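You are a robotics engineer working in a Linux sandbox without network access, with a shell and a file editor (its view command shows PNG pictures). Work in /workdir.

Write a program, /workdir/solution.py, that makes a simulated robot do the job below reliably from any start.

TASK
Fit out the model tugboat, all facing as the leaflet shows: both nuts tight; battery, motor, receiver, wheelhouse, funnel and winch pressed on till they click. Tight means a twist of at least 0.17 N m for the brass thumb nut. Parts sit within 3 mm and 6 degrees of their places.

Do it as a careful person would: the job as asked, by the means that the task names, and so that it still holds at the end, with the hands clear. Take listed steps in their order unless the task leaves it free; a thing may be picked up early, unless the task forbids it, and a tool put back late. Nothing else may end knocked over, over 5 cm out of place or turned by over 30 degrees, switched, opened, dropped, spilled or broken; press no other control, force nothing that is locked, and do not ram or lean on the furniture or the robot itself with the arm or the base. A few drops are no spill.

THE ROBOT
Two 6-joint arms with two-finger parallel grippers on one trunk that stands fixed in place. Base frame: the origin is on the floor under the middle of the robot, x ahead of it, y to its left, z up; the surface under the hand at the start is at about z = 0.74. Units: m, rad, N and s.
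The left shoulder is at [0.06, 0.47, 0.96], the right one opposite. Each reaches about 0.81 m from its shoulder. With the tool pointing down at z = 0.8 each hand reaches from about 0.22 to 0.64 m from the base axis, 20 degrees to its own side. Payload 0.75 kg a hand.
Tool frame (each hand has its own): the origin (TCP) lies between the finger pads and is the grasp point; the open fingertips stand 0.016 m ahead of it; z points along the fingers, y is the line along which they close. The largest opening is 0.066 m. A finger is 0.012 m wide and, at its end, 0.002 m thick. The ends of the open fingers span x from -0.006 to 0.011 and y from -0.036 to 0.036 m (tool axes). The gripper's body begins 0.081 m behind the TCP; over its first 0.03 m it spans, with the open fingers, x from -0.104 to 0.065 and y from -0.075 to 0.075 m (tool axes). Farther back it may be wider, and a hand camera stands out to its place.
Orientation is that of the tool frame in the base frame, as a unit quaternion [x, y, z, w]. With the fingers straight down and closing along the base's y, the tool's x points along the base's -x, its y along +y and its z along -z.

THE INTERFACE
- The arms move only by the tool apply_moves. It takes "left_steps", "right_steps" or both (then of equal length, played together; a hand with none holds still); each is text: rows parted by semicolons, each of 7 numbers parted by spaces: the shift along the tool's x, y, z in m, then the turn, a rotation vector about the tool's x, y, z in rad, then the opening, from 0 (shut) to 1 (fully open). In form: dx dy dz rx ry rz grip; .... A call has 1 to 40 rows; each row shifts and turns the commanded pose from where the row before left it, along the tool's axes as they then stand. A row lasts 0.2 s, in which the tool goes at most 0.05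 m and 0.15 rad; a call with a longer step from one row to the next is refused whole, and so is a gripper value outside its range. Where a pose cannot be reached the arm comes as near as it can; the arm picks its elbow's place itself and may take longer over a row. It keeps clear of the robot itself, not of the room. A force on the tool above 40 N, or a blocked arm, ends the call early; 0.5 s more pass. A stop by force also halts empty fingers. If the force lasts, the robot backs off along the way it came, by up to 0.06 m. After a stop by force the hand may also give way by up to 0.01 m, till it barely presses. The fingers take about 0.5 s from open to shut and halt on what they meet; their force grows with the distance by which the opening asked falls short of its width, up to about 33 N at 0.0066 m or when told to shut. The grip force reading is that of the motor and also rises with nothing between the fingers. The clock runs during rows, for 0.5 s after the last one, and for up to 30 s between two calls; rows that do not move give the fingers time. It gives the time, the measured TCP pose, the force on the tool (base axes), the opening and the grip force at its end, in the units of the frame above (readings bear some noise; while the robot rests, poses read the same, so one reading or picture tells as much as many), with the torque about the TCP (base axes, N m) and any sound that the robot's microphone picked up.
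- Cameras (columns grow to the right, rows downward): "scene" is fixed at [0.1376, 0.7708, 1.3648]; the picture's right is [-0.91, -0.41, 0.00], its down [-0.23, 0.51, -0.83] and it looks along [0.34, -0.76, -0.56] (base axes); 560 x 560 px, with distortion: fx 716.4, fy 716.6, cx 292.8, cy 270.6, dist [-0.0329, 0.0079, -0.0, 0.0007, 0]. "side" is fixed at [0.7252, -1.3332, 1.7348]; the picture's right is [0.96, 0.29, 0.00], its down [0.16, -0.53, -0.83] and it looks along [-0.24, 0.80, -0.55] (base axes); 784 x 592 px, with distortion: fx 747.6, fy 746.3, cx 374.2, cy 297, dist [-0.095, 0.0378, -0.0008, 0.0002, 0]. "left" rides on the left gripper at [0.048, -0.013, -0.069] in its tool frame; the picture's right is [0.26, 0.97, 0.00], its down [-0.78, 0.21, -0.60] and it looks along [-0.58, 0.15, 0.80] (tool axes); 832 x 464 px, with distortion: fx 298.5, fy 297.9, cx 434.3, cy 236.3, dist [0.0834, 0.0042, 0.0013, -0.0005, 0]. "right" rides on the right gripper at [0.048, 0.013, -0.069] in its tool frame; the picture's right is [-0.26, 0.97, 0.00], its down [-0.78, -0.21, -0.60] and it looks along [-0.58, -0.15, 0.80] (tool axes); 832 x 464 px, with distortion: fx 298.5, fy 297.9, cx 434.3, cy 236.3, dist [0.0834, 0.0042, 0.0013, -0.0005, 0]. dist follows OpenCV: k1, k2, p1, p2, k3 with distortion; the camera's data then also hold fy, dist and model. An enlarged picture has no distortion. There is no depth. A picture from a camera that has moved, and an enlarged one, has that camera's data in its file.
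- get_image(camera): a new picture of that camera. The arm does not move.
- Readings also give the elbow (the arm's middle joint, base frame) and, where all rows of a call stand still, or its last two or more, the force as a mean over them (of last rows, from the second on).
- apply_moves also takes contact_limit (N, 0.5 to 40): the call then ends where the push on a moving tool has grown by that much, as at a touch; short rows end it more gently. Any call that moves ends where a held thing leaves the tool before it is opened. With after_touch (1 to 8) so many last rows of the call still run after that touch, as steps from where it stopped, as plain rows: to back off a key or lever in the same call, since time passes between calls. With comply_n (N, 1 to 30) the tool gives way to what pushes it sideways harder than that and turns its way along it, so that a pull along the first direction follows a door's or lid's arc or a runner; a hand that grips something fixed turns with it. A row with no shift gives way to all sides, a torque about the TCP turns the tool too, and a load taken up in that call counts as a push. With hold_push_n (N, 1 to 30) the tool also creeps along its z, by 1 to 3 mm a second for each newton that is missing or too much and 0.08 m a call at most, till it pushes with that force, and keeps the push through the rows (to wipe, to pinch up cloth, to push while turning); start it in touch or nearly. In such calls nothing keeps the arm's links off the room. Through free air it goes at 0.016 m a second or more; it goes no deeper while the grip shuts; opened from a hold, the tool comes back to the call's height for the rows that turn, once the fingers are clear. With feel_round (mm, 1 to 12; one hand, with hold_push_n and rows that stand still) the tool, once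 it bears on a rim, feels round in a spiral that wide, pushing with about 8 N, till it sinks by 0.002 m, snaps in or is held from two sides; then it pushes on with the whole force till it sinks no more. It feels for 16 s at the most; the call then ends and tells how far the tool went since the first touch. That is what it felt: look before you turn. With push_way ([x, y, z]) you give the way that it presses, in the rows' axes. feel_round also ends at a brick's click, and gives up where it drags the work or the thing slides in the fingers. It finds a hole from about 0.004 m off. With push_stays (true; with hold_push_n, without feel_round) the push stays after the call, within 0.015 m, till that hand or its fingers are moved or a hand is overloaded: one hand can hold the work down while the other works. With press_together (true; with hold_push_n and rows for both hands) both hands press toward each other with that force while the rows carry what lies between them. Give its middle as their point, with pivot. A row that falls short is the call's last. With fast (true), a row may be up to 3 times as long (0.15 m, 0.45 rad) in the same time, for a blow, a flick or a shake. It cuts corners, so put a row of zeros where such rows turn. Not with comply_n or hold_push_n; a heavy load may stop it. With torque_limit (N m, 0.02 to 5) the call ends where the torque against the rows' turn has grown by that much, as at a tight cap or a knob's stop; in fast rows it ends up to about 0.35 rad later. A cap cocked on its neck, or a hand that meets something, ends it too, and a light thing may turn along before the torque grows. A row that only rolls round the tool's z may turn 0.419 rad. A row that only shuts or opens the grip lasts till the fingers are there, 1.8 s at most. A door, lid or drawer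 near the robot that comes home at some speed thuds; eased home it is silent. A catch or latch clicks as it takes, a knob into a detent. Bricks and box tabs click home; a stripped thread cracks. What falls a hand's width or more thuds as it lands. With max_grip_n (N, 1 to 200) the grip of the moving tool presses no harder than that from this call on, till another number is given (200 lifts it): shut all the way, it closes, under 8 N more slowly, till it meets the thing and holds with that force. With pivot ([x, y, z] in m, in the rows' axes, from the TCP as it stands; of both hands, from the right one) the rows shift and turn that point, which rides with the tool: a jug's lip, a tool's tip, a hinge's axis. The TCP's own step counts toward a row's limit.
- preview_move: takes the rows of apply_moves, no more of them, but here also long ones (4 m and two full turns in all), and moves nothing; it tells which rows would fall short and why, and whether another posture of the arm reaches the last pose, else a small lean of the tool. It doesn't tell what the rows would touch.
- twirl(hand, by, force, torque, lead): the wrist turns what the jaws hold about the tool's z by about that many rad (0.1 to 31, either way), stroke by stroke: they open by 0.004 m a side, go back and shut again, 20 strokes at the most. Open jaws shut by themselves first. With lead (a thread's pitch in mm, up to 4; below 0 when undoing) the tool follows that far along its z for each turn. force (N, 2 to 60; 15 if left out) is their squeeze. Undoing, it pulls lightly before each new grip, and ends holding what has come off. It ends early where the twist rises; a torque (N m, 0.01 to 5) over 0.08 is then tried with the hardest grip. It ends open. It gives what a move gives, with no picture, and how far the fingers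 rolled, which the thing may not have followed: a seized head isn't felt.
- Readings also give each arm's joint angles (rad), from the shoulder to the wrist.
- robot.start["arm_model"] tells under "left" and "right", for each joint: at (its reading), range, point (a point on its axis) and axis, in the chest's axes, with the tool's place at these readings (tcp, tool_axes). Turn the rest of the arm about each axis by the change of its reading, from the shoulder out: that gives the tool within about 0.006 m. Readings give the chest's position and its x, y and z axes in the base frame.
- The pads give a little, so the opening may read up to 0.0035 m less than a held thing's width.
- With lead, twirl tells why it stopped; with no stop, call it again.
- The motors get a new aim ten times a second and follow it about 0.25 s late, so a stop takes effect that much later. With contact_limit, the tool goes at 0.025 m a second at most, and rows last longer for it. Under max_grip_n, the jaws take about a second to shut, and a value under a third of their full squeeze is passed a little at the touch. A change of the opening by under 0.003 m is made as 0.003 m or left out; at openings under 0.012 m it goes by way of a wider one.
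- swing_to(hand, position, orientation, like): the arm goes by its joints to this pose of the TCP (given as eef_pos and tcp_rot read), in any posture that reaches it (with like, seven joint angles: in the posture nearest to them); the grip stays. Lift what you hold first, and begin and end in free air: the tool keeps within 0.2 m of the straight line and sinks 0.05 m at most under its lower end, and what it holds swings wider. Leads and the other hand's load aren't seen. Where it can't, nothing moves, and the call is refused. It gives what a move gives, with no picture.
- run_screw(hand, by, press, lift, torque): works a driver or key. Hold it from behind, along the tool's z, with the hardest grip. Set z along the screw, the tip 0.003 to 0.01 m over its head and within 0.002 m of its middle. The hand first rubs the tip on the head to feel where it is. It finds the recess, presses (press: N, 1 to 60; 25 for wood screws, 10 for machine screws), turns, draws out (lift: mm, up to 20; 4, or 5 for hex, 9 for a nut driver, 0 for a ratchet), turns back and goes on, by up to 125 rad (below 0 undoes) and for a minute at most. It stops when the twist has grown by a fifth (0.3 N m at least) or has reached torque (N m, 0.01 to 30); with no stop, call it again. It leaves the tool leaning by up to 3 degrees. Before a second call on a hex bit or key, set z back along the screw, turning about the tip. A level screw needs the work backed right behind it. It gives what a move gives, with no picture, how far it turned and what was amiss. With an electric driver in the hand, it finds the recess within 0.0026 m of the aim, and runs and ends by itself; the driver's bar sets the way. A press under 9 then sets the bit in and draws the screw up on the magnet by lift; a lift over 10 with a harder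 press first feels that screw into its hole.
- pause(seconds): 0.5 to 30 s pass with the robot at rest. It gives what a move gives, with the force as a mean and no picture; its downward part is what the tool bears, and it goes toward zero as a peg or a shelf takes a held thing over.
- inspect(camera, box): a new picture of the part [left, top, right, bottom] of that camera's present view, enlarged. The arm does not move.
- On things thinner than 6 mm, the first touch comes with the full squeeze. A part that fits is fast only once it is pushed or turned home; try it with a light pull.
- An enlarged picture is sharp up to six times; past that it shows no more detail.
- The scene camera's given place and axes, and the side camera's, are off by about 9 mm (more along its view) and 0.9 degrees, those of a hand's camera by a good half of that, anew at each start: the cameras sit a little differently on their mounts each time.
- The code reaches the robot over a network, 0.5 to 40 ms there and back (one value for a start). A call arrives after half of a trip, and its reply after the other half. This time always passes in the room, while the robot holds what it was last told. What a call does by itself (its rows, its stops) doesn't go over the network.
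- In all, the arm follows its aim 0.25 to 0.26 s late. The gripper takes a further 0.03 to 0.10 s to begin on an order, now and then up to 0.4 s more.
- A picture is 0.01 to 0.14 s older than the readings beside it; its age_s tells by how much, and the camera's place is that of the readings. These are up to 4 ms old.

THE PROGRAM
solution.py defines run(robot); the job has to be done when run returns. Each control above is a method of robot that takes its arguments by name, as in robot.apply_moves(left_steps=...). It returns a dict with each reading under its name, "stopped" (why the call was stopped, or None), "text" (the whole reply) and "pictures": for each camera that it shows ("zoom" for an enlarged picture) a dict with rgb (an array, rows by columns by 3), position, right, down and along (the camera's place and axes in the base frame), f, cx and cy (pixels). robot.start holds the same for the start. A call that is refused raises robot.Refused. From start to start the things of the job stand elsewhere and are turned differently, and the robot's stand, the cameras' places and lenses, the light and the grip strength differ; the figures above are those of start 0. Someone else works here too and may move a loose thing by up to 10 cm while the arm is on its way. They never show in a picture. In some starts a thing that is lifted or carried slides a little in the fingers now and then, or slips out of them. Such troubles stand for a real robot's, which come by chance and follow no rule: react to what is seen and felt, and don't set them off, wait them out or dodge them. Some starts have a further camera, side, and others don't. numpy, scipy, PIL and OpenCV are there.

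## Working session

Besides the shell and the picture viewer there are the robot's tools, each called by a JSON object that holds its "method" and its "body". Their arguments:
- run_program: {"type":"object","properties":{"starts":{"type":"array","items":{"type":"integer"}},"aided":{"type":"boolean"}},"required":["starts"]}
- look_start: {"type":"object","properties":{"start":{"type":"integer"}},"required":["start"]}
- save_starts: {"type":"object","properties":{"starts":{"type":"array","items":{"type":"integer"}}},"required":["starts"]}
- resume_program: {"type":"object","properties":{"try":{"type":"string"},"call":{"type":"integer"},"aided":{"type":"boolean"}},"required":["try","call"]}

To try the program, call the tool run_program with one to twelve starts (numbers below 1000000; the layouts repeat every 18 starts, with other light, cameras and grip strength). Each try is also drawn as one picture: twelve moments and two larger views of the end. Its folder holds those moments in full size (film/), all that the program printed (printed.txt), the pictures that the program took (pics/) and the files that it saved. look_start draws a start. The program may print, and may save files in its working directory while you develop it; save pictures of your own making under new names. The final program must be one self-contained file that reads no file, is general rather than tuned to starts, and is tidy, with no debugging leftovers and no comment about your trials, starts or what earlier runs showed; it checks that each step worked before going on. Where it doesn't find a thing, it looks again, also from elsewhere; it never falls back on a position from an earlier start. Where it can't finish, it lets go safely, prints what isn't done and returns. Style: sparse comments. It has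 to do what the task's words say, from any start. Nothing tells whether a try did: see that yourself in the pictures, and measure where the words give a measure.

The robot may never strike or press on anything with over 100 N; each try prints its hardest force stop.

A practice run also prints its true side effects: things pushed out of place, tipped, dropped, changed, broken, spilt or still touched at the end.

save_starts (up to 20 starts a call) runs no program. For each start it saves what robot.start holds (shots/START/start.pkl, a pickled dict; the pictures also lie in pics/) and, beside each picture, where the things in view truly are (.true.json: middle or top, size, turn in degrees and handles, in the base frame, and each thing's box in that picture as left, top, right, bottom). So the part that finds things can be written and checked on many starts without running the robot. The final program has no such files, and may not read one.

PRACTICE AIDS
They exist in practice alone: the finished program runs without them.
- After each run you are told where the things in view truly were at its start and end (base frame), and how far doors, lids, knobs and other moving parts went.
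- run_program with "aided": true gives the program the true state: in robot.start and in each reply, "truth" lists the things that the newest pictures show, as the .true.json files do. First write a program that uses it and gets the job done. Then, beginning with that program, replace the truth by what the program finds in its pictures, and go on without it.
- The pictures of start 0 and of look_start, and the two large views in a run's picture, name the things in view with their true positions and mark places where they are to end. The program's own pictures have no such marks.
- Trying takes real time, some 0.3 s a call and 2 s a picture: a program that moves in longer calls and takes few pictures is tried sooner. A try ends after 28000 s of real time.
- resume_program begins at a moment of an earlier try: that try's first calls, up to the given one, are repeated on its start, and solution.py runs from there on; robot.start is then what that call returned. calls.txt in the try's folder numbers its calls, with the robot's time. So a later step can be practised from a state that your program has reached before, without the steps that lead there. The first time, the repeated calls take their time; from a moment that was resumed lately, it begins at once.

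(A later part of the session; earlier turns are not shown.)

{"method": "resume_program", "body": {"try": "024_start5", "call": 92}}

```text
start 5: the program ran to its end; ended at 260 s after 21 calls; force stops 0; side effects: none; picture: runs/026_start5/film.png
truly, at the start (base frame, m): open tugboat hull middle [0.474, 0.096, 0.788], turned -94.0 degrees; green tugboat deck middle [0.299, 0.121, 0.754], turned -90.0 degrees; blue rudder servo middle [0.365, -0.274, 0.754], turned -8.0 degrees; ballast bar middle [0.617, -0.105, 0.748], turned 56.0 degrees; ballast bar middle [0.584, -0.02, 0.748], turned -73.0 degrees; yellow battery pack middle [0.607, 0.152, 0.754], turned -121.0 degrees; drive motor middle [0.524, 0.364, 0.755], turned -67.0 degrees; red radio receiver middle [0.615, 0.331, 0.748], turned -11.0 degrees; brass thumb nut middle [0.563, -0.231, 0.748], turned -55.0 degrees; brass thumb nut middle [0.335, -0.135, 0.748], turned -30.0 degrees; white wheelhouse middle [0.391, 0.352, 0.762], turned -69.0 degrees; orange funnel middle [0.269, -0.159, 0.761], turned 133.0 degrees; towing winch middle [0.518, -0.132, 0.753], turned 74.0 degrees; capstan drum middle [0.443, -0.34, 0.778], turned -90.0 degrees
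truly, at the end (base frame, m): open tugboat hull middle [0.386, 0.099, 0.788], turned -92.0 degrees; green tugboat deck middle [0.255, 0.123, 0.754], turned -89.0 degrees; blue rudder servo middle [0.365, -0.274, 0.754], turned -8.0 degrees; ballast bar middle [0.613, -0.104, 0.748], turned 56.0 degrees; ballast bar middle [0.584, -0.02, 0.748], turned -73.0 degrees; yellow battery pack middle [0.607, 0.152, 0.754], turned -121.0 degrees; drive motor middle [0.524, 0.364, 0.755], turned -67.0 degrees; red radio receiver middle [0.615, 0.331, 0.748], turned -11.0 degrees; brass thumb nut middle [0.563, -0.231, 0.748], turned -55.0 degrees; brass thumb nut middle [0.335, -0.135, 0.748], turned -30.0 degrees; white wheelhouse middle [0.391, 0.352, 0.762], turned -69.0 degrees; orange funnel middle [0.269, -0.159, 0.761], turned 133.0 degrees; towing winch middle [0.518, -0.132, 0.753], turned 74.0 degrees; capstan drum middle [0.443, -0.34, 0.778], turned -90.0 degrees; planked capstan base middle [0.453, -0.5, 0.798], turned -90.0 degrees; brass crown nut middle [0.313, -0.53, 0.748], turned 90.0 degrees
```

```bash
cd /workdir; cat runs/026_start5/log.txt | cut -c1-250
```

```text
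[ 0.52  -0.265  0.643  0.308  0.767  2.477] [[-3.05419575 -3.18989868 -0.16118061 -3.05496186 -1.83299456 -3.05347551]
 [ 3.05446425 -0.15302868  2.91059939  3.05369814  2.19871544  3.05518449]] [-0.0041 -0.0143 -0.0076  0.0286  0.0138 -0.0112  0.0022  0.0023 -0.0001 -0.0077 -0.001  -0.0052  0.0198  0.0163 -0.0115]
(0.6125, -0.1034) [ 0.6132 -0.1047  0.7656] low 0.7503 [-3.65 -2.37  3.71]
(0.62, -0.17) [ 0.6198 -0.172   0.7656] low 0.7503 [-2.81 -1.57  4.06]
(0.52, -0.04) [ 0.5182 -0.0407  0.7646] low 0.7493 [-2.55 -2.    3.73]
(0.43, -0.17) [ 0.4282 -0.1697  0.7627] low 0.7475 [-0.01 -0.02  1.54]
(0.43, -0.17) [ 0.4319 -0.1699  0.7644] low 0.7484 [0.43 0.38 1.09]
```

```bash
cd /workdir; ls; wc -l src/* dev/*.py; ls runs | tail -20
```

```text
L.sh
a1.py
a2.py
a3.py
a4.py
dev
leaf.py
m.py
pics
runs
shots
solution.py
src
start0
tab.py
v
    83 src/a_math.py
   324 src/b_model.py
    58 src/c_gripper.py
    95 src/d_chain.py
    88 src/e_calib.py
    71 src/f_boat.py
    58 src/g_parts.py
   168 src/h_arm.py
   102 src/i_find.py
   190 src/ia_recognise.py
   155 src/j_plan.py
   156 src/k_scene.py
   216 src/l_hands.py
   125 src/m_job.py
    42 dev/cap.py
    10 dev/d1.py
    14 dev/d2.py
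    13 dev/d3.py
    22 dev/d4.py
     7 dev/d5.py
    15 dev/d6.py
     8 dev/d7.py
    12 dev/d8.py
    54 dev/deckfit.py
     6 dev/ed.py
    62 dev/exp.py
    38 dev/fingerfit.py
    69 dev/harness.py
    18 dev/hf2.py
    52 dev/hullfit.py
    40 dev/kfit.py
    45 dev/kin.py
    62 dev/lib.py
    58 dev/partfit.py
    25 dev/plot.py
    30 dev/sfm.py
     8 dev/t1.py
    48 dev/t2.py
    11 dev/t3.py
    29 dev/t4.py
    21 dev/t5.py
    25 dev/t6.py
    15 dev/t7.py
    21 dev/t8.py
     7 dev/t9.py
  2776 total
019_start13
019_start14
019_start15
019_start16
019_start17
019_start2
019_start7
019_start9
020_start0
020_start1
020_start3
021_start1
022_start1
023_start1
024_start0
024_start3
024_start5
024_start9
025_start5
026_start5
```

```bash
cd /workdir; cat src/a_math.py src/b_model.py src/c_gripper.py src/d_chain.py
```

```text
import copy
import functools
import itertools

import cv2
import numpy as np
from scipy.spatial import ConvexHull
from scipy.spatial.transform import Rotation

MM = 1e-3
DEG = np.pi / 180
UP = np.array([0.0, 0.0, 1.0])


# ---------------------------------------------------------------- poses

def rot(v):
    return cv2.Rodrigues(np.asarray(v, float))[0]


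def rotvec(R):
    return Rotation.from_matrix(R).as_rotvec()


def pose(R=None, p=(0, 0, 0)):
    T = np.eye(4)
    if R is not None:
        T[:3, :3] = R
    T[:3, 3] = p
    return T


def shift(x, y, z):
    return pose(None, (x, y, z))


def flat(p, yaw=0.0):
    return pose(rot(UP * yaw), p)


def inv(T):
    return pose(T[:3, :3].T, -T[:3, :3].T @ T[:3, 3])


def apply(T, P):
    return np.asarray(P) @ T[:3, :3].T + T[:3, 3]


def nudge(T, d):
    return T @ pose(rot(d[3:]), d[:3])


def gap(A, B):
    """The shift and turn, in A's axes, that lead from A to B."""
    D = inv(A) @ B
    return np.r_[D[:3, 3], rotvec(D[:3, :3])]


def skew(v):
    return np.array([[0, -v[2], v[1]], [v[2], 0, -v[0]], [-v[1], v[0], 0]])


def adjoint(T):
    """Carries a small motion given in T's axes over to the axes that T is given in."""
    R = T[:3, :3]
    return np.block([[R, skew(T[:3, 3]) @ R], [np.zeros((3, 3)), R]])


def yaw_of(T):
    return np.arctan2(T[1, 0] - T[0, 1], T[0, 0] + T[1, 1])


def wrap(a):
    return (a + np.pi) % (2 * np.pi) - np.pi


def norm(v):
    return np.linalg.norm(v, axis=-1)


def spread(*sigmas):
    """Covariance of a pose from three deviations in mm and three in degrees."""
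    return np.diag(np.square(np.array(sigmas) * [MM, MM, MM, DEG, DEG, DEG]))


# ---------------------------------------------------------------- shapes

TABLE_GREY, DARK, BLACK, FLOOR = (135, 135, 140), (30, 30, 28), (48, 48, 52), (218, 216, 205)
FRAME, BRASS, STEEL, LEAD = (160, 160, 155), (195, 140, 25), (170, 165, 158), (122, 122, 126)
GREEN, CREAM, WHITE, WOOD = (88, 128, 98), (245, 232, 195), (232, 225, 208), (150, 100, 52)
RED, YELLOW, BLUE, ORANGE = (185, 42, 38), (222, 178, 28), (52, 84, 185), (200, 105, 45)
ROPE, HULL_RED, LINING, DOOR = (205, 165, 105), (160, 58, 52), (235, 215, 175), (80, 45, 28)


def box(x0, x1, y0, y1, z0, z1, bevel=0.0):
    corners = np.array(list(itertools.product((x0, x1), (y0, y1), (z0, z1))), float)
    if not bevel:
        return corners
    inward = np.sign(corners.mean(0) - corners) * bevel
    return np.vstack([corners + inward * (1 - axis) for axis in np.eye(3)])


def circle(centre, r, axis=2, n=24):
    a = np.arange(n) * 2 * np.pi / n
    return np.roll(np.c_[r * np.cos(a), r * np.sin(a), 0 * a], axis + 1, 1) + centre


def lathe(centre, profile, axis=2, n=24):
    return np.vstack([circle(np.eye(3)[axis] * h + centre, r, axis, n) for r, h in profile])


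def block(x0, x1, width, z0, z1, bevel):
    return np.vstack([box(x0, x1, -width, width, z0, z1 - bevel),
                      box(x0 + bevel, x1 - bevel, bevel - width, width - bevel, z1, z1)[::2]])


def roller(z, r, a, b, bevel, axis, n=24):
    return lathe((0, 0, z), [(r - bevel, a), (r, a + bevel), (r, b - bevel), (r - bevel, b)], axis, n)


def drum(r, z0, z1):
    return lathe((0, 0, 0), [(r, z0), (r, z1)], n=32)


def level(outline, z):
    return np.c_[outline, np.full(len(outline), z)]


def paint(colour, *solids):
    return [(s, colour) for s in solids]


class Model:
    """Coloured convex solids and closed lines on them, given in mm. Blanks have no edges of their own."""

    skin = 0.0

    def __init__(self, solids=(), lines=(), blanks=()):
        self.solids = [points * MM for points, _ in (*solids, *blanks)]
        self.facets, tones, ends, faces = [], [], [], []
        count = 0
        for k, (points, colour) in enumerate((*solids, *blanks)):
            hull = ConvexHull(points * MM)
            eq = hull.equations
            self.facets.append(eq[np.unique(np.round(eq, 6), axis=0, return_index=True)[1]])
            tones.append(np.log(np.outer(0.72 + 0.28 * self.facets[-1][:, 2], colour) + 24))
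            if k >= len(solids):
                continue
            for f, side in itertools.product(range(len(eq)), range(3)):
                g = hull.neighbors[f, side]
                if f < g and eq[f, :3] @ eq[g, :3] < 0.9995:
                    ends.append(np.delete(hull.simplices[f], side) + count)
                    faces.append((eq[f, :3], eq[g, :3]))
            count += len(points)
        for line in lines:
            n = len(line)
            for i in range(n if n > 2 else 1):
                ends.append((count + i, count + (i + 1) % n))
                faces.append(np.zeros((2, 3)))
            count += n
        self.points = np.vstack([*(s for s, _ in solids), *lines, np.zeros((0, 3))]) * MM
        self.ends = np.array(ends, int).reshape(-1, 2)
        self.faces = np.array(faces).reshape(-1, 2, 3)
        self.smooth = (self.faces[:, 0] * self.faces[:, 1]).sum(1) > 0.8
        self.planes = np.vstack(self.facets).astype(np.float32)
        self.first = np.cumsum([0, *map(len, self.facets[:-1])])
        self.tones = np.vstack(tones)
        self.low = np.array([s.min(0) for s in self.solids])
        self.high = np.array([s.max(0) for s in self.solids])

    def entry(self, eye, P, skin=0.0):
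        """How far along the way from eye to each of P (1 at P) the model is met, and on which face."""
        best, face = np.full(len(P), np.inf), np.zeros(len(P), int)
        way = P - eye
        with np.errstate(divide='ignore', invalid='ignore'):
            enter, leave = 0, np.inf
            for axis, step in enumerate((1 / way.T).astype(np.float32)):
                a = (self.low[:, axis, None] - skin - eye[axis]).astype(np.float32) * step
                b = (self.high[:, axis, None] + skin - eye[axis]).astype(np.float32) * step
                enter, leave = np.maximum(enter, np.minimum(a, b)), np.minimum(leave, np.maximum(a, b))
            near = enter <= leave
            for k in np.flatnonzero(near.any(1)):
                rays = np.flatnonzero(near[k])
                planes = self.facets[k]
                slope = way[rays] @ planes[:, :3].T
                t = (skin - planes[:, :3] @ eye - planes[:, 3]) / slope
                front = np.where(slope < 0, t, 0)
                enter = front.max(1)
                hit = (enter < np.where(slope >= 0, t, np.inf).min(1)) & (enter < best[rays])
                best[rays[hit]], face[rays[hit]] = enter[hit], self.first[k] + front[hit].argmax(1)
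        return best, face

    def relief(self):
        """Level distances from the model and all that it overhangs, for each mm of height."""
        corner = np.r_[self.low.min(0)[:2] - 25 * MM, 0]
        size = ((self.high.max(0) - corner) / MM).astype(int) + [26, 26, 2]
        P = corner + level(np.indices(size[:2]).reshape(2, -1).T, 0) * MM
        height = (200 * (1 - self.entry(UP * 200, P)[0])).reshape(size[:2])
        layers = [cv2.distanceTransform(np.uint8(height < z * MM), cv2.DIST_L2, 5) for z in range(size[2])]
        return corner, (np.minimum(np.dstack(layers), 25) - 0.5) * MM

    def room(self, P):
        corner, grid = self.relief
        cell = np.clip(np.round((P - corner) / MM).astype(int), 0, np.array(grid.shape) - 1)
        return grid[cell[..., 0], cell[..., 1], cell[..., 2]]


# ---------------------------------------------------------------- pictures

class View:
    def __init__(self, picture):
        self.rgb = np.ascontiguousarray(picture['rgb'])
        self.size = np.array(self.rgb.shape[1::-1])
        self.focal = np.array([picture['f'], picture.get('fy', picture['f'])])
        self.centre = np.array([picture['cx'], picture['cy']]) - 0.5
        self.dist = np.array(picture.get('dist', np.zeros(5)), float)
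        axes = np.array([picture['right'], picture['down'], picture['along']]).T
        self.given = pose(Rotation.from_matrix(axes).as_matrix(), picture['position'])

    def project(self, X):
        z = np.maximum(X[..., 2], 1e-3)
        x, y = np.clip(X[..., 0] / z, -3, 3), np.clip(X[..., 1] / z, -3, 3)
        k1, k2, p1, p2, k3 = self.dist
        r = x * x + y * y
        g = 1 + r * (k1 + r * (k2 + r * k3))
        uv = np.stack([x * g + 2 * p1 * x * y + p2 * (r + 2 * x * x),
                       y * g + 2 * p2 * x * y + p1 * (r + 2 * y * y)], -1)
        return uv * self.focal + self.centre

    def rays(self, uv):
        uv = (np.asarray(uv, float).reshape(-1, 1, 2) - self.centre) / self.focal
        xy = cv2.undistortPoints(uv, np.eye(3), self.dist)[:, 0]
        return np.c_[xy, np.ones(len(xy))]

    def inside(self, uv, border=3):
        return ((uv > border) & (uv < self.size - 1 - border)).all(-1)

    @functools.lru_cache(6)
    def blurred(self, sigma):
        return cv2.GaussianBlur(np.log(self.rgb.astype(np.float32) + 24), (0, 0), sigma)

    @functools.lru_cache(4)
    def field(self, sigma):
        """Edges as vectors of doubled angle, of length near 1 where they are distinct."""
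        if sigma:
            return cv2.GaussianBlur(self.field(0), (0, 0), sigma) * max(1, sigma / 1.6)
        gx = cv2.Sobel(self.blurred(1.2), cv2.CV_32F, 1, 0, scale=1 / 8)
        gy = cv2.Sobel(self.blurred(1.2), cv2.CV_32F, 0, 1, scale=1 / 8)
        xx, yy, xy = (gx * gx).sum(2), (gy * gy).sum(2), (gx * gy).sum(2)
        return np.dstack([xx - yy, 2 * xy]) / (xx + yy + 0.035 ** 2)[..., None]


def sample(image, uv):
    """Values of an image at points of any array shape."""
    flat_uv = uv.reshape(-1, 2).astype(np.float32)
    padded = np.resize(flat_uv, (len(flat_uv) // 512 + 1, 512, 2))
    out = cv2.remap(image, padded, None, cv2.INTER_LINEAR, borderMode=cv2.BORDER_REPLICATE)
    return out.reshape(-1, *image.shape[2:])[:len(flat_uv)].reshape(*uv.shape[:-1], *image.shape[2:])


def cast(things, X):
    """What the camera's rays through X meet first: depth as a share of X, tone, normal, index."""
    depth, index = np.full(len(X), np.inf), np.full(len(X), -1)
    tone, normal = np.tile(np.log(np.add(TABLE_GREY, 24)), (len(X), 1)), np.zeros((len(X), 3))
    for k, (model, T) in enumerate(things):
        back = inv(T)
        t, face = model.entry(back[:3, 3], apply(back, X), model.skin if k else 0)
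        hit = t < depth
        depth[hit], index[hit], tone[hit] = t[hit], k, model.tones[face[hit]]
        normal[hit] = model.planes[face[hit], :3] @ T[:3, :3].T
    return depth, tone, normal, index


class Outline:
    """Points along the edges of a model that a view shows, with the change of tone due across each.
    T is the model's pose in the camera's axes; others are further (model, pose) pairs in sight."""

    def __init__(self, model, view, T, others=(), pitch=6.0, border=3):
        self.view = view
        a, b = model.points[model.ends[:, 0]], model.points[model.ends[:, 1]]
        facing = np.einsum('efk,ek->ef', model.faces, inv(T)[:3, 3] - a) >= 0
        shown = np.where(model.smooth, facing[:, 0] != facing[:, 1], facing.any(1))
        length = norm(view.project(apply(T, a)) - view.project(apply(T, b)))
        total = np.cumsum(np.minimum(length, 3000) * shown / pitch)
        marks = np.arange(0.5, total[-1])
        self.edge = np.searchsorted(total, marks)
        self.t = (total[self.edge] - marks) / np.diff(total, prepend=0)[self.edge]
        self.P = b[self.edge] + (a - b)[self.edge] * self.t[:, None]
        self.along = ((b - a) / norm(b - a)[:, None])[self.edge]
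        self.step = np.zeros_like(self.P)
        X = apply(T, self.P)
        self.keep(view.inside(view.project(X), border) & (X[:, 2] > 0.02))
        X = apply(T, self.P)
        across = np.cross(self.along @ T[:3, :3].T, X)
        across *= (0.8 * X[:, 2] / view.focal[0] / (norm(across) + 1e-12))[:, None]
        depth, tone, normal, index = (v.reshape(2, len(X), *v.shape[1:]) for v in
                                      cast([(model, T), *others], np.vstack([X - across, X + across])))
        self.step = (tone[1] - tone[0]) * np.where((index < 0).any(0), 0.6, 1)[:, None]
        near = 1 - 3 / view.focal[0] - 0.3 * MM / X[:, 2]
        free = (depth.max(0) > near) & ((depth > near) | (index == 0)).all(0)
        seam = (norm(self.step) < 1e-3) & (norm(normal[0] - normal[1]) < 0.3) & (index[0] == index[1])
        self.keep(free & ~seam & (index == 0).any(0))

    def keep(self, which):
        self.edge, self.t, self.P = self.edge[which], self.t[which], self.P[which]
        self.along, self.step = self.along[which], self.step[which]

    def place(self, T):
        uv = self.view.project(apply(T, self.P))
        d = self.view.project(apply(T, self.P + self.along * 1e-4)) - uv
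        d /= norm(d)[:, None] + 1e-12
        return uv, d[:, ::-1] * [1, -1]

    def slopes(self, T, uv, normal):
        """Pixels that each point moves across its edge for a shift along the model's axes."""
        steps = self.view.project(apply(T, self.P[:, None] + np.eye(3) * 1e-5)) - uv[:, None]
        return np.einsum('nak,nk->na', steps, normal) / 1e-5

    def measure(self, uv, normal, reach):
        """Offsets and strengths of the edges found across each point."""
        step = max(1.0, reach / 12)
        s = np.arange(-np.ceil(reach / step) - 2, np.ceil(reach / step) + 3) * step
        tangent = normal[:, ::-1] * [1, -1]
        grid = (uv[:, None, None] + s[:, None, None] * normal[:, None, None]
                + np.array([-2.0, 0, 2.0])[:, None] * tangent[:, None, None])
        profile = sample(self.view.blurred(0.8 if step < 1.5 else 1.6), grid).mean(2)
        change = profile[:, 2:] - profile[:, :-2]
        g = norm(change) * self.view.inside(grid[:, 1:-1, 1], 1)
        due = norm(self.step)[:, None]
        agree = np.einsum('nsc,nc->ns', change, self.step) / (norm(change) * due + 1e-9)
        trust = 1 - np.minimum(due / 0.35, 0.95) * np.clip(0.6 - agree, 0, 1)
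        left, mid, right = g[:, :-2], g[:, 1:-1], g[:, 2:]
        peak = (mid > left) & (mid >= right)
        offset = s[2:-2] + step * np.where(peak, (left - right) / (2 * (left + right - 2 * mid) - 1e-9), 0)
        return offset, peak * trust[:, 1:-1] * mid ** 2 / (mid ** 2 + 0.09 ** 2)


def associate(offset, strength, moved, sigma):
    """Residual and weight of each point, from the likeliest of its edges."""
    r = offset - moved[:, None]
    likely = strength / (1 + (r / sigma) ** 2) ** 2
    best = likely.argmax(1)[:, None]
    return np.take_along_axis(r, best, 1)[:, 0], np.take_along_axis(likely, best, 1)[:, 0]


class Fit:
    def __init__(self, T, info, support, count):
        self.T, self.info, self.support, self.count = T, info, support, count


def fit(model, views, T, cov, others=(), reaches=(12, 6, 3), prior=None):
    """Settles a model on the edges in views taken from one place."""
    prior = T if prior is None else prior
    stiffness = np.linalg.inv(cov)
    info, support, count = np.zeros((6, 6)), 0.0, 0
    for reach in reaches:
        J, offset, strength = [], [], []
        for view in views:
            line = Outline(model, view, T, others)
            if len(line.P) < 4:
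                continue
            uv, normal = line.place(T)
            g = line.slopes(T, uv, normal)
            J.append(np.c_[g, np.cross(line.P, g)])
            o, s = line.measure(uv, normal, reach)
            offset.append(o)
            strength.append(s)
        if not J:
            return Fit(T, np.zeros((6, 6)), 0.0, 0)
        J, offset, strength = np.vstack(J), np.vstack(offset), np.vstack(strength)
        d, away = np.zeros(6), gap(prior, T)
        for sigma in np.geomspace(reach * 0.7, max(reach * 0.25, 0.9), 8):
            r, w = associate(offset, strength, J @ d, sigma)
            scale = 1 / (8 * max(sigma, 1.0) ** 2)
            info = scale * (J.T * w) @ J
            d += np.linalg.solve(info + stiffness, scale * (J.T * w) @ r - stiffness @ (away + d))
        T = nudge(T, d)
        support, count = associate(offset, strength, J @ d, 2.0)[1].mean(), len(J)
    return Fit(T, info, support, count)


def slide(model, view, T, radius, others=(), turns=(0,), scales=(1,), sigma=2.5, keep=3):
    """The best places for a model's outline as the camera swivels and rolls: (score, pose) pairs."""
    line = Outline(model, view, T, others, pitch=7.0, border=-radius / 2)
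    if len(line.P) < 6:
        return []
    line.keep(np.unique(np.linspace(0, len(line.P) - 1, 260).astype(int)))
    middle = apply(T, line.P).mean(0)
    sight = middle / norm(middle)
    step = max(1, int(sigma))
    ticks = np.arange(-(int(radius) // step), int(radius) // step + 1) * step
    pad = int(2 * radius) + 40
    field = cv2.copyMakeBorder(view.field(sigma), pad, pad, pad, pad, cv2.BORDER_CONSTANT)
    found = []
    for turn, scale in itertools.product(turns, scales):
        S = pose(rot(sight * turn), middle * (scale - 1)) @ T
        uv, n = line.place(S)
        doubled = np.c_[n[:, 0] ** 2 - n[:, 1] ** 2, 2 * n[:, 0] * n[:, 1]].astype(np.float32)
        corner = np.clip(np.round(uv).astype(int) + pad + ticks[0], 0, view.size + 2 * pad - 2 * ticks[-1] - 1)
        span = 2 * ticks[-1] + 1
        score = sum(field[v:v + span:step, u:u + span:step] @ w for (u, v), w in zip(corner, doubled)) / len(uv)
        peaks = np.argwhere(score >= cv2.dilate(score, np.ones((5, 5))))
        for i, j in peaks[np.argsort(-score[tuple(peaks.T)])[:keep]]:
            aim = view.rays(view.project(middle) + [ticks[j], ticks[i]])[0]
            found.append((score[i, j], pose(rot(np.cross(sight, aim / norm(aim)))) @ S))
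    return sorted(found, key=lambda f: -f[0])[:keep]


# ---------------------------------------------------------------- the gripper (tool axes, mm)

TIP = np.array([2.5, 0.0, 16.0]) * MM


def finger_section(z):
    d = 16 - z
    return np.array([(x, y, z) for x in (-2.53 - 0.3562 * d, 7.53 + 0.1942 * d)
                     for y in (0.098 * d, min(1.8 + 0.454 * d, 26))])


def finger_solids(width):
    one = [np.vstack([finger_section(16), finger_section(-34)]),
           np.vstack([finger_section(-34), finger_section(-46)]),
           np.vstack([finger_section(-46), box(-28, 24, 6, 26, -76, -56)]),
           lathe((17.5, 0, -54), [(11, 6), (11, 26)], axis=1, n=12)]
    return [(s + [0, width / MM / 2, 0]) * [1, side, 1] for side in (1, -1) for s in one]


@functools.lru_cache(32)
def fingers(width):
    """The fingers as the hand's camera sees them."""
    solids = finger_solids(width)
    lines = [wedge[[i, j]] for wedge in solids[::4] for i, j in ((0, 4), (2, 6), (3, 7), (0, 2), (2, 3))]
    model = Model(lines=lines, blanks=paint(DARK, *solids))
    model.skin = 0.5 * MM
    return model


def surface(solid, spacing):
    points = []
    for a, b, c in solid[ConvexHull(solid).simplices]:
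        n = int(max(norm(a - b), norm(a - c), norm(b - c)) / spacing) + 1
        points += [a + ((b - a) * i + (c - a) * j) / n for i in range(n + 1) for j in range(n + 1 - i)]
    points = np.vstack([solid, points])
    return points[np.unique(np.round(points / spacing), axis=0, return_index=True)[1]]


FINGER_POINTS = np.vstack([surface(s, 5 if k == 0 else 10) for k, s in enumerate(finger_solids(0)[:4])]) * MM
BODY_POINTS = np.vstack([surface(s, 18) for s in (box(-22, 22, -75, 75, -104, -81), box(40, 70, -28, 28, -104, -58),
                                                  box(-115, 60, -35, 35, -140, -100), drum(35, -235, -140))]) * MM


PAD_POINTS = np.array([(x, 0, z) for z in np.arange(16, -40, -2.0)
                       for x in np.linspace(*finger_section(z)[[0, 2], 0] + [-1.5, 1.5], 9)]) * MM


def span(model, T):
    """The opening at which the fingers of a tool at T meet a model."""
    slant = 0.098 * (TIP[2] - PAD_POINTS[:, 2])
    return sum((100 * (1 - model.entry(apply(T, (0, side * 100, 0)), apply(T, PAD_POINTS))[0]) - slant).max() for side in (1, -1))


def hand_points(width):
    one = FINGER_POINTS + [0, width / 2, 0]
    return np.vstack([one, one * [1, -1, 1], BODY_POINTS])


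# ---------------------------------------------------------------- arm geometry

def turns_about(axis, angle):
    i, j = (axis + 1) % 3, (axis + 2) % 3
    R = np.zeros((*np.shape(angle), 3, 3))
    R[..., axis, axis] = 1
    R[..., i, i] = R[..., j, j] = np.cos(angle)
    R[..., j, i] = np.sin(angle)
    R[..., i, j] = -np.sin(angle)
    return R


class Chain:
    """Waist, shoulder, elbow, forearm roll, wrist bend and wrist roll; all at 0, the arm lies along x."""

    AXES = (2, 1, 1, 0, 1, 0)
    MARGINS = np.array([0.1, 0.015, 0.1, 0.15, 0.12, 0.15])
    TOOL = np.array([[0.0, 0, 1], [0, 1, 0], [-1, 0, 0]])

    def __init__(self, model, chest):
        moving = np.ptp(model['range'], axis=1) > 0.1
        point, axis, at, limits = (np.array(model[k])[moving] for k in ('point', 'axis', 'at', 'range'))
        self.shoulder = point[1] + chest
        self.links = np.array([0, norm(point[2] - point[1]), norm(point[4] - point[2]), 0,
                               norm(model['tcp'] - point[4]), 0])
        self.reach = self.links[1] + self.links[2] - 0.011
        q = self.angles(pose(np.array(model['tool_axes']).T, np.add(model['tcp'], chest)))
        sense = np.sign((self.frames(q)[1] * axis).sum(1))
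        limits = np.sort(q[:, None] + sense[:, None] * (limits - at[:, None]))
        limits[5] -= 2 * np.pi * np.round(limits[5].mean() / (2 * np.pi))
        self.limits = limits

    def frames(self, q):
        """The tool's pose, and each joint's axis and place."""
        R, p, axes, places = np.eye(3), self.shoulder, [], []
        for k, axis in enumerate(self.AXES):
            R = R @ turns_about(axis, q[..., k])
            axes.append(R[..., axis])
            places.append(p + 0 * axes[-1])
            p = p + R[..., 0] * self.links[k]
        T = np.tile(np.eye(4), (*q.shape[:-1], 1, 1))
        T[..., :3, :3], T[..., :3, 3] = R @ self.TOOL, p
        return T, np.stack(axes, -2), np.stack(places, -2)

    def tool(self, q):
        return self.frames(q)[0]

    def slopes(self, q):
        """The tool's motion in its own axes for a turn of each joint."""
        T, axes, places = self.frames(q)
        return np.c_[np.cross(axes, T[:3, 3] - places) @ T[:3, :3], axes @ T[:3, :3]].T

    def angles(self, T):
        """Joint angles with the elbow up and the wrist bent down; a straight arm where T is too far."""
        a, b = self.links[1:3]
        w = T[..., :3, 3] - T[..., :3, 2] * self.links[4] - self.shoulder
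        d = np.clip(norm(w), 0.05, a + b - 1e-9)
        waist = np.arctan2(w[..., 1], w[..., 0])
        shoulder = np.arctan2(-w[..., 2], norm(w[..., :2])) - np.arccos((a * a + d * d - b * b) / (2 * a * d))
        elbow = np.arccos((d * d - a * a - b * b) / (2 * a * b))
        M = turns_about(1, -shoulder - elbow) @ turns_about(2, -waist) @ T[..., :3, :3] @ self.TOOL.T
        return np.stack([waist, shoulder, elbow, np.arctan2(M[..., 1, 0], -M[..., 2, 0]),
                         np.arccos(np.clip(M[..., 0, 0], -1, 1)), np.arctan2(M[..., 0, 1], M[..., 0, 2])], -1)

    def slack(self, T):
        """How far the wrist stays inside its reach."""
        return self.reach - norm(T[..., :3, 3] - T[..., :3, 2] * self.links[4] - self.shoulder)

    def allows(self, T):
        q = self.angles(T)
        inside = (q > self.limits[:, 0] + self.MARGINS) & (q < self.limits[:, 1] - self.MARGINS)
        return (self.slack(T) >= 0) & inside.all(-1)

    def within(self, T):
        """Poses drawn in, on the level, as far as the reach demands."""
        w = T[..., :3, 3] - T[..., :3, 2] * self.links[4] - self.shoulder
        room = np.sqrt(np.maximum((self.reach + 0.005) ** 2 - w[..., 2] ** 2, 0.01))
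        T = T.copy()
        T[..., :2, 3] -= w[..., :2] * np.maximum(1 - room / norm(w[..., :2]), 0)[..., None]
        return T

    def between(self, A, B, s):
        """Poses on a straight way from A to B on which the wrist rolls within its range."""
        T = A + s[:, None, None] * (B - A)
        T[:, :3, 2] /= norm(T[:, :3, 2])[:, None]
        q = self.angles(self.within(T))
        q[:, 5] = (1 - s) * self.angles(A)[5] + s * self.angles(B)[5]
        return self.tool(q)

    def loads(self, q):
        """Rough torques of the hand's weight on the three wrist joints."""
        T, axes, places = self.frames(q)
        return axes[3:] @ np.cross(apply(T, (-0.005, 0, -0.11)) - places[4], -8 * UP)
```

```bash
cd /workdir; cat src/e_calib.py src/h_arm.py
```

```text
class Calibration:
    """Joint offsets, wrist play and camera mount of one arm: where its hand truly is."""

    PRIOR = np.r_[0.02, 0.01, 0.01, [0.045] * 3, [0.002] * 3, [5 * MM] * 3, [0.6 * DEG] * 3]

    def __init__(self, chain, mount):
        self.chain, self.nominal = chain, mount
        self.x = np.zeros(15)
        self.cov = np.diag(self.PRIOR ** 2)

    @property
    def mount(self):
        return nudge(self.nominal, self.x[9:])

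    def lean(self, q):
        return np.tanh(self.chain.loads(q) / 0.03)

    def error(self, q):
        return self.x[:6] + np.r_[0, 0, 0, self.x[6:9] * self.lean(q)]

    def tool(self, q):
        return self.chain.tool(q + self.error(q))

    def reading_for(self, T):
        q = self.chain.angles(T)
        return q - self.error(q - self.x[:6])

    def slopes(self, q):
        """The camera's motion in its own axes for a change of each parameter."""
        J = adjoint(inv(self.mount)) @ self.chain.slopes(q + self.error(q))
        return np.c_[J, J[:, 3:] * self.lean(q), np.eye(6)]


SHAKE = spread(0.3, 0.3, 0.3, 0.08, 0.08, 0.08)
PLANAR = [0, 1, 5]


class Sighting:
    """A fitted pose, in the camera's axes, of a thing on the table or (place None) of the fingers."""

    def __init__(self, calibration, q, place, found):
        self.calibration, self.q, self.place, self.T = calibration, q, place, found.T
        A = adjoint(inv(found.T))
        self.weight = np.linalg.solve(np.eye(6) + found.info @ A @ SHAKE @ A.T, found.info)


class Place:
    """Where a thing lay for as long as nothing touched it."""

    def __init__(self, T):
        self.T, self.cov = T, spread(60, 60, 2, 0.3, 0.3, 20)


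def adjust(calibrations, sightings):
    """Fits the arms' calibrations and the things' places to all sightings together."""
    places = list(dict.fromkeys(s.place for s in sightings if s.place))
    at = {c: 15 * i + np.arange(15) for i, c in enumerate(calibrations)}
    at.update({p: 15 * len(calibrations) + 3 * i + np.arange(3) for i, p in enumerate(places)})
    n = 15 * len(calibrations) + 3 * len(places)
    for step in range(5):
        A, b = np.eye(n) * 1.0, np.zeros(n)
        for c in calibrations:
            A[at[c], at[c]] = c.PRIOR ** -2
            b[at[c]] = -c.x / c.PRIOR ** 2
        for s in sightings:
            c = s.calibration
            if s.place:
                due = inv(c.tool(s.q) @ c.mount) @ s.place.T
                J = np.c_[-adjoint(inv(due)) @ c.slopes(s.q), np.eye(6)[:, PLANAR]]
                index = np.r_[at[c], at[s.place]]
            else:
                due = inv(c.mount)
                J, index = -adjoint(c.mount), at[c][9:]
            r = gap(due, s.T)
            s.misfit = r @ s.weight @ r
            W = s.weight / (1 + s.misfit / 16) if step > 1 else s.weight
            A[np.ix_(index, index)] += J.T @ W @ J
            b[index] += J.T @ W @ r
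        cov = np.linalg.inv(A)
        d = cov @ b
        for c in calibrations:
            c.x, c.cov = c.x + d[at[c]], cov[np.ix_(at[c], at[c])]
        for p in places:
            p.T = p.T @ flat(np.r_[d[at[p]][:2], 0], d[at[p]][2])
            p.cov = spread(0, 0, 0.5, 0.05, 0.05, 0)
            p.cov[np.ix_(PLANAR, PLANAR)] = cov[np.ix_(at[p], at[p])]


# ---------------------------------------------------------------- an arm

FULL_OPEN = 0.066
TRAVEL = TABLE + 0.22


class Trouble(Exception):
    pass


class Lost(Trouble):
    def __init__(self, thing):
        super().__init__(f'the {thing.kind.name} is not where it was')
        self.thing = thing


def upright(p, yaw=0.0, pitch=0.0):
    """A tool pose with the fingers down; at yaw 0 the camera is on the robot's side and pitch > 0 lifts it."""
    return pose(rot(UP * yaw) @ np.diag([-1.0, 1, -1]) @ rot([0, pitch, 0]), p)


def raised(T, dz):
    return shift(0, 0, dz) @ T


def line(A, B, step=0.04, turn=0.12):
    d = gap(A, B)
    n = int(max(norm(d[:3]) / step, norm(d[3:]) / turn)) + 1
    return [nudge(A, d * (i + 1) / n) for i in range(n)]


class Arm:
    """Poses are true ones, except for read (what the motors tell) and aim (what they were told).
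    After a push or a stop the aim is adrift: known only roughly."""

    held, snapped = None, False

    def __init__(self, robot, side):
        self.robot, self.side = robot, side
        self.chain = Chain(robot.start['arm_model'][side], robot.start['chest position'])
        self.note(robot.start)
        self.calibration = Calibration(self.chain, inv(self.read) @ View(robot.start['pictures'][side]).given)
        self.opening = self.width
        self.swing(raised(self.read, 0.01))

    def note(self, reply):
        self.reply = reply
        self.snapped |= 'snap' in reply['text']
        self.read = pose(Rotation.from_quat(reply[self.side + '_tcp_rot']).as_matrix(), reply[self.side + '_eef_pos'])
        self.q = self.chain.angles(self.read)
        self.width = reply[self.side + '_width']
        self.force = np.array(reply.get(self.side + '_mean force', reply[self.side + '_force']))

    @property
    def T(self):
        return self.calibration.tool(self.q)

    def reading_for(self, T):
        return self.chain.tool(self.calibration.reading_for(self.chain.within(T)))

    def aim_for(self, T):
        """The aim that brings the sinking hand to T."""
        read = self.reading_for(T)
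        out = read[:2, 3] - self.chain.shoulder[:2]
        return self.chain.within(shift(*(out * 0.004), 0.012 * norm(out)) @ read)

    def swing(self, aim):
        self.note(self.robot.swing_to(hand=self.side, position=aim[:3, 3].tolist(),
                                      orientation=Rotation.from_matrix(aim[:3, :3]).as_quat().tolist()))
        self.aim, self.adrift = aim, False
        self.check_hold()

    def play(self, aims=(), rest=2, **options):
        """Leads the aim through poses; False if the robot stopped on the way."""
        rows = []
        for aim in aims:
            for T in line(self.aim, aim, 0.048, 0.145):
                rows.append(np.round(gap(self.aim, T), 6))
                self.aim = nudge(self.aim, rows[-1])
        rows += [np.zeros(6)] * rest
        grip = min(self.opening / FULL_OPEN, 1)
        for i in range(0, len(rows), 40):
            text = ';'.join(' '.join(f'{v:.6f}' for v in (*row, grip)) for row in rows[i:i + 40])
            self.note(self.robot.apply_moves(**{self.side + '_steps': text}, **options))
            if self.reply['stopped']:
                self.aim, self.adrift = self.read, True
                break
        self.check_hold()
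        return not self.reply['stopped']

    def check_hold(self):
        thing = self.held
        if thing:
            thing.T = self.T @ self.grip
            if self.width < self.grasp.width - 5 * MM or 'left the tool' in str(self.reply['stopped']):
                self.held = None
                raise Lost(thing)

    def travel(self, T, heights=lambda way: TRAVEL, pace=0.04):
        """Up, across and down to T; heights tells how high each pose of the way across has to be."""
        start = self.T
        turn = np.abs(self.chain.angles(start) - self.chain.angles(T)).max() + norm(start[:3, 2] - T[:3, 2])
        count = int(max(norm(start[:2, 3] - T[:2, 3]) / pace, turn / 0.13)) + 2
        way = self.chain.between(start, T, np.linspace(0, 1, count))
        way[:, 2, 3] = np.maximum(way[:, 2, 3], heights(way))
        if self.adrift:
            self.play(self.chain.within(np.array(line(self.aim, raised(self.aim, way[0, 2, 3] - start[2, 3]), pace))))
            self.swing(self.chain.within(raised(self.read, 0.015)))
            start = self.T
        corners = [start, way[0], *way, way[-1], T]
        if not self.play([self.aim_for(X) for A, B in itertools.pairwise(corners) for X in line(A, B, pace * 1.2, 0.14)]):
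            raise Trouble('the hand met something on its way')

    def descend(self, T):
        self.play(line(self.aim, self.aim_for(T), 0.015))

    def step(self, T, drop, point):
        """Sinks by drop while a point of the hand moves over its place at T. The sticky elbow is spared."""
        now = self.T
        error = gap(now @ point, raised(T, apply(now, point[:3, 3])[2] - apply(T, point[:3, 3])[2]) @ point)
        J = adjoint(inv(point)) @ self.chain.slopes(self.q + self.calibration.x[:6])
        weight = np.linalg.inv(spread(0.4, 0.4, 0.4, 0.6, 0.6, 0.3))
        turn = np.linalg.solve(J.T @ weight @ J + np.diag([0, 0, 0.01 ** -2, 0, 0, 0]), J.T @ weight @ error)
        aim = raised(self.chain.tool(self.chain.angles(self.aim) + 0.8 * turn), -drop)
        return self.play(line(self.aim, self.chain.within(aim), 0.008))

    def lower(self, T, point, tolerance, clear=0.0):
        """Brings the hand down to T in shrinking steps; it stays clear above T while it is far off to the side."""
        for count in range(10):
            error = (self.T @ point - T @ point)[:3, 3]
            off = max(norm(error[:2]), abs(gap(T, self.T)[5]) * 0.03)
            log('   lower', np.round(error / MM, 1), np.round(gap(T, self.T)[3:] / DEG, 1))
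            if error[2] < 1.2 * MM and (off < tolerance or count > 7):
                break
            drop = error[2] * (0.55 if error[2] > 4 * MM else 0.9)
            if off > 2.5 * tolerance and count < 5:
                drop = min(drop, 0.6 * (error[2] - clear))
            if not self.step(T, max(drop, 0), point):
                raise Trouble('the hand met something on its way down')

    def unstick(self):
        """The aim at which the shoulder, having last sunk, is about to rise."""
        out = norm(self.read[:2, 3] - self.chain.shoulder[:2])
        return self.chain.tool(self.chain.angles(self.aim) - [0, 0.045 * out, 0.006, 0, 0, 0])

    def rise(self, height, speed=0.012):
        start = self.unstick()
        way = np.array([start, *line(start, raised(start, height), speed)])
        return self.play(self.chain.within(way))

    def push(self, force, aims=(), rest=2, **options):
        """Bears straight down."""
        self.play(aims, rest, hold_push_n=force, push_way=np.round(-self.T[2, :3], 4).tolist(), **options)
        self.aim, self.adrift = self.read, True

    def open(self, opening, **options):
        self.opening = min(opening, FULL_OPEN)
        self.play(rest=3, **options)

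    def picture(self, box=None):
        if box is None:
            view = View(self.robot.get_image(camera=self.side)['pictures'][self.side])
        else:
            view = View(self.robot.inspect(camera=self.side, box=[int(v) for v in box])['pictures']['zoom'])
        view.arm, view.width, view.q = self, self.width, self.q
        return view
```

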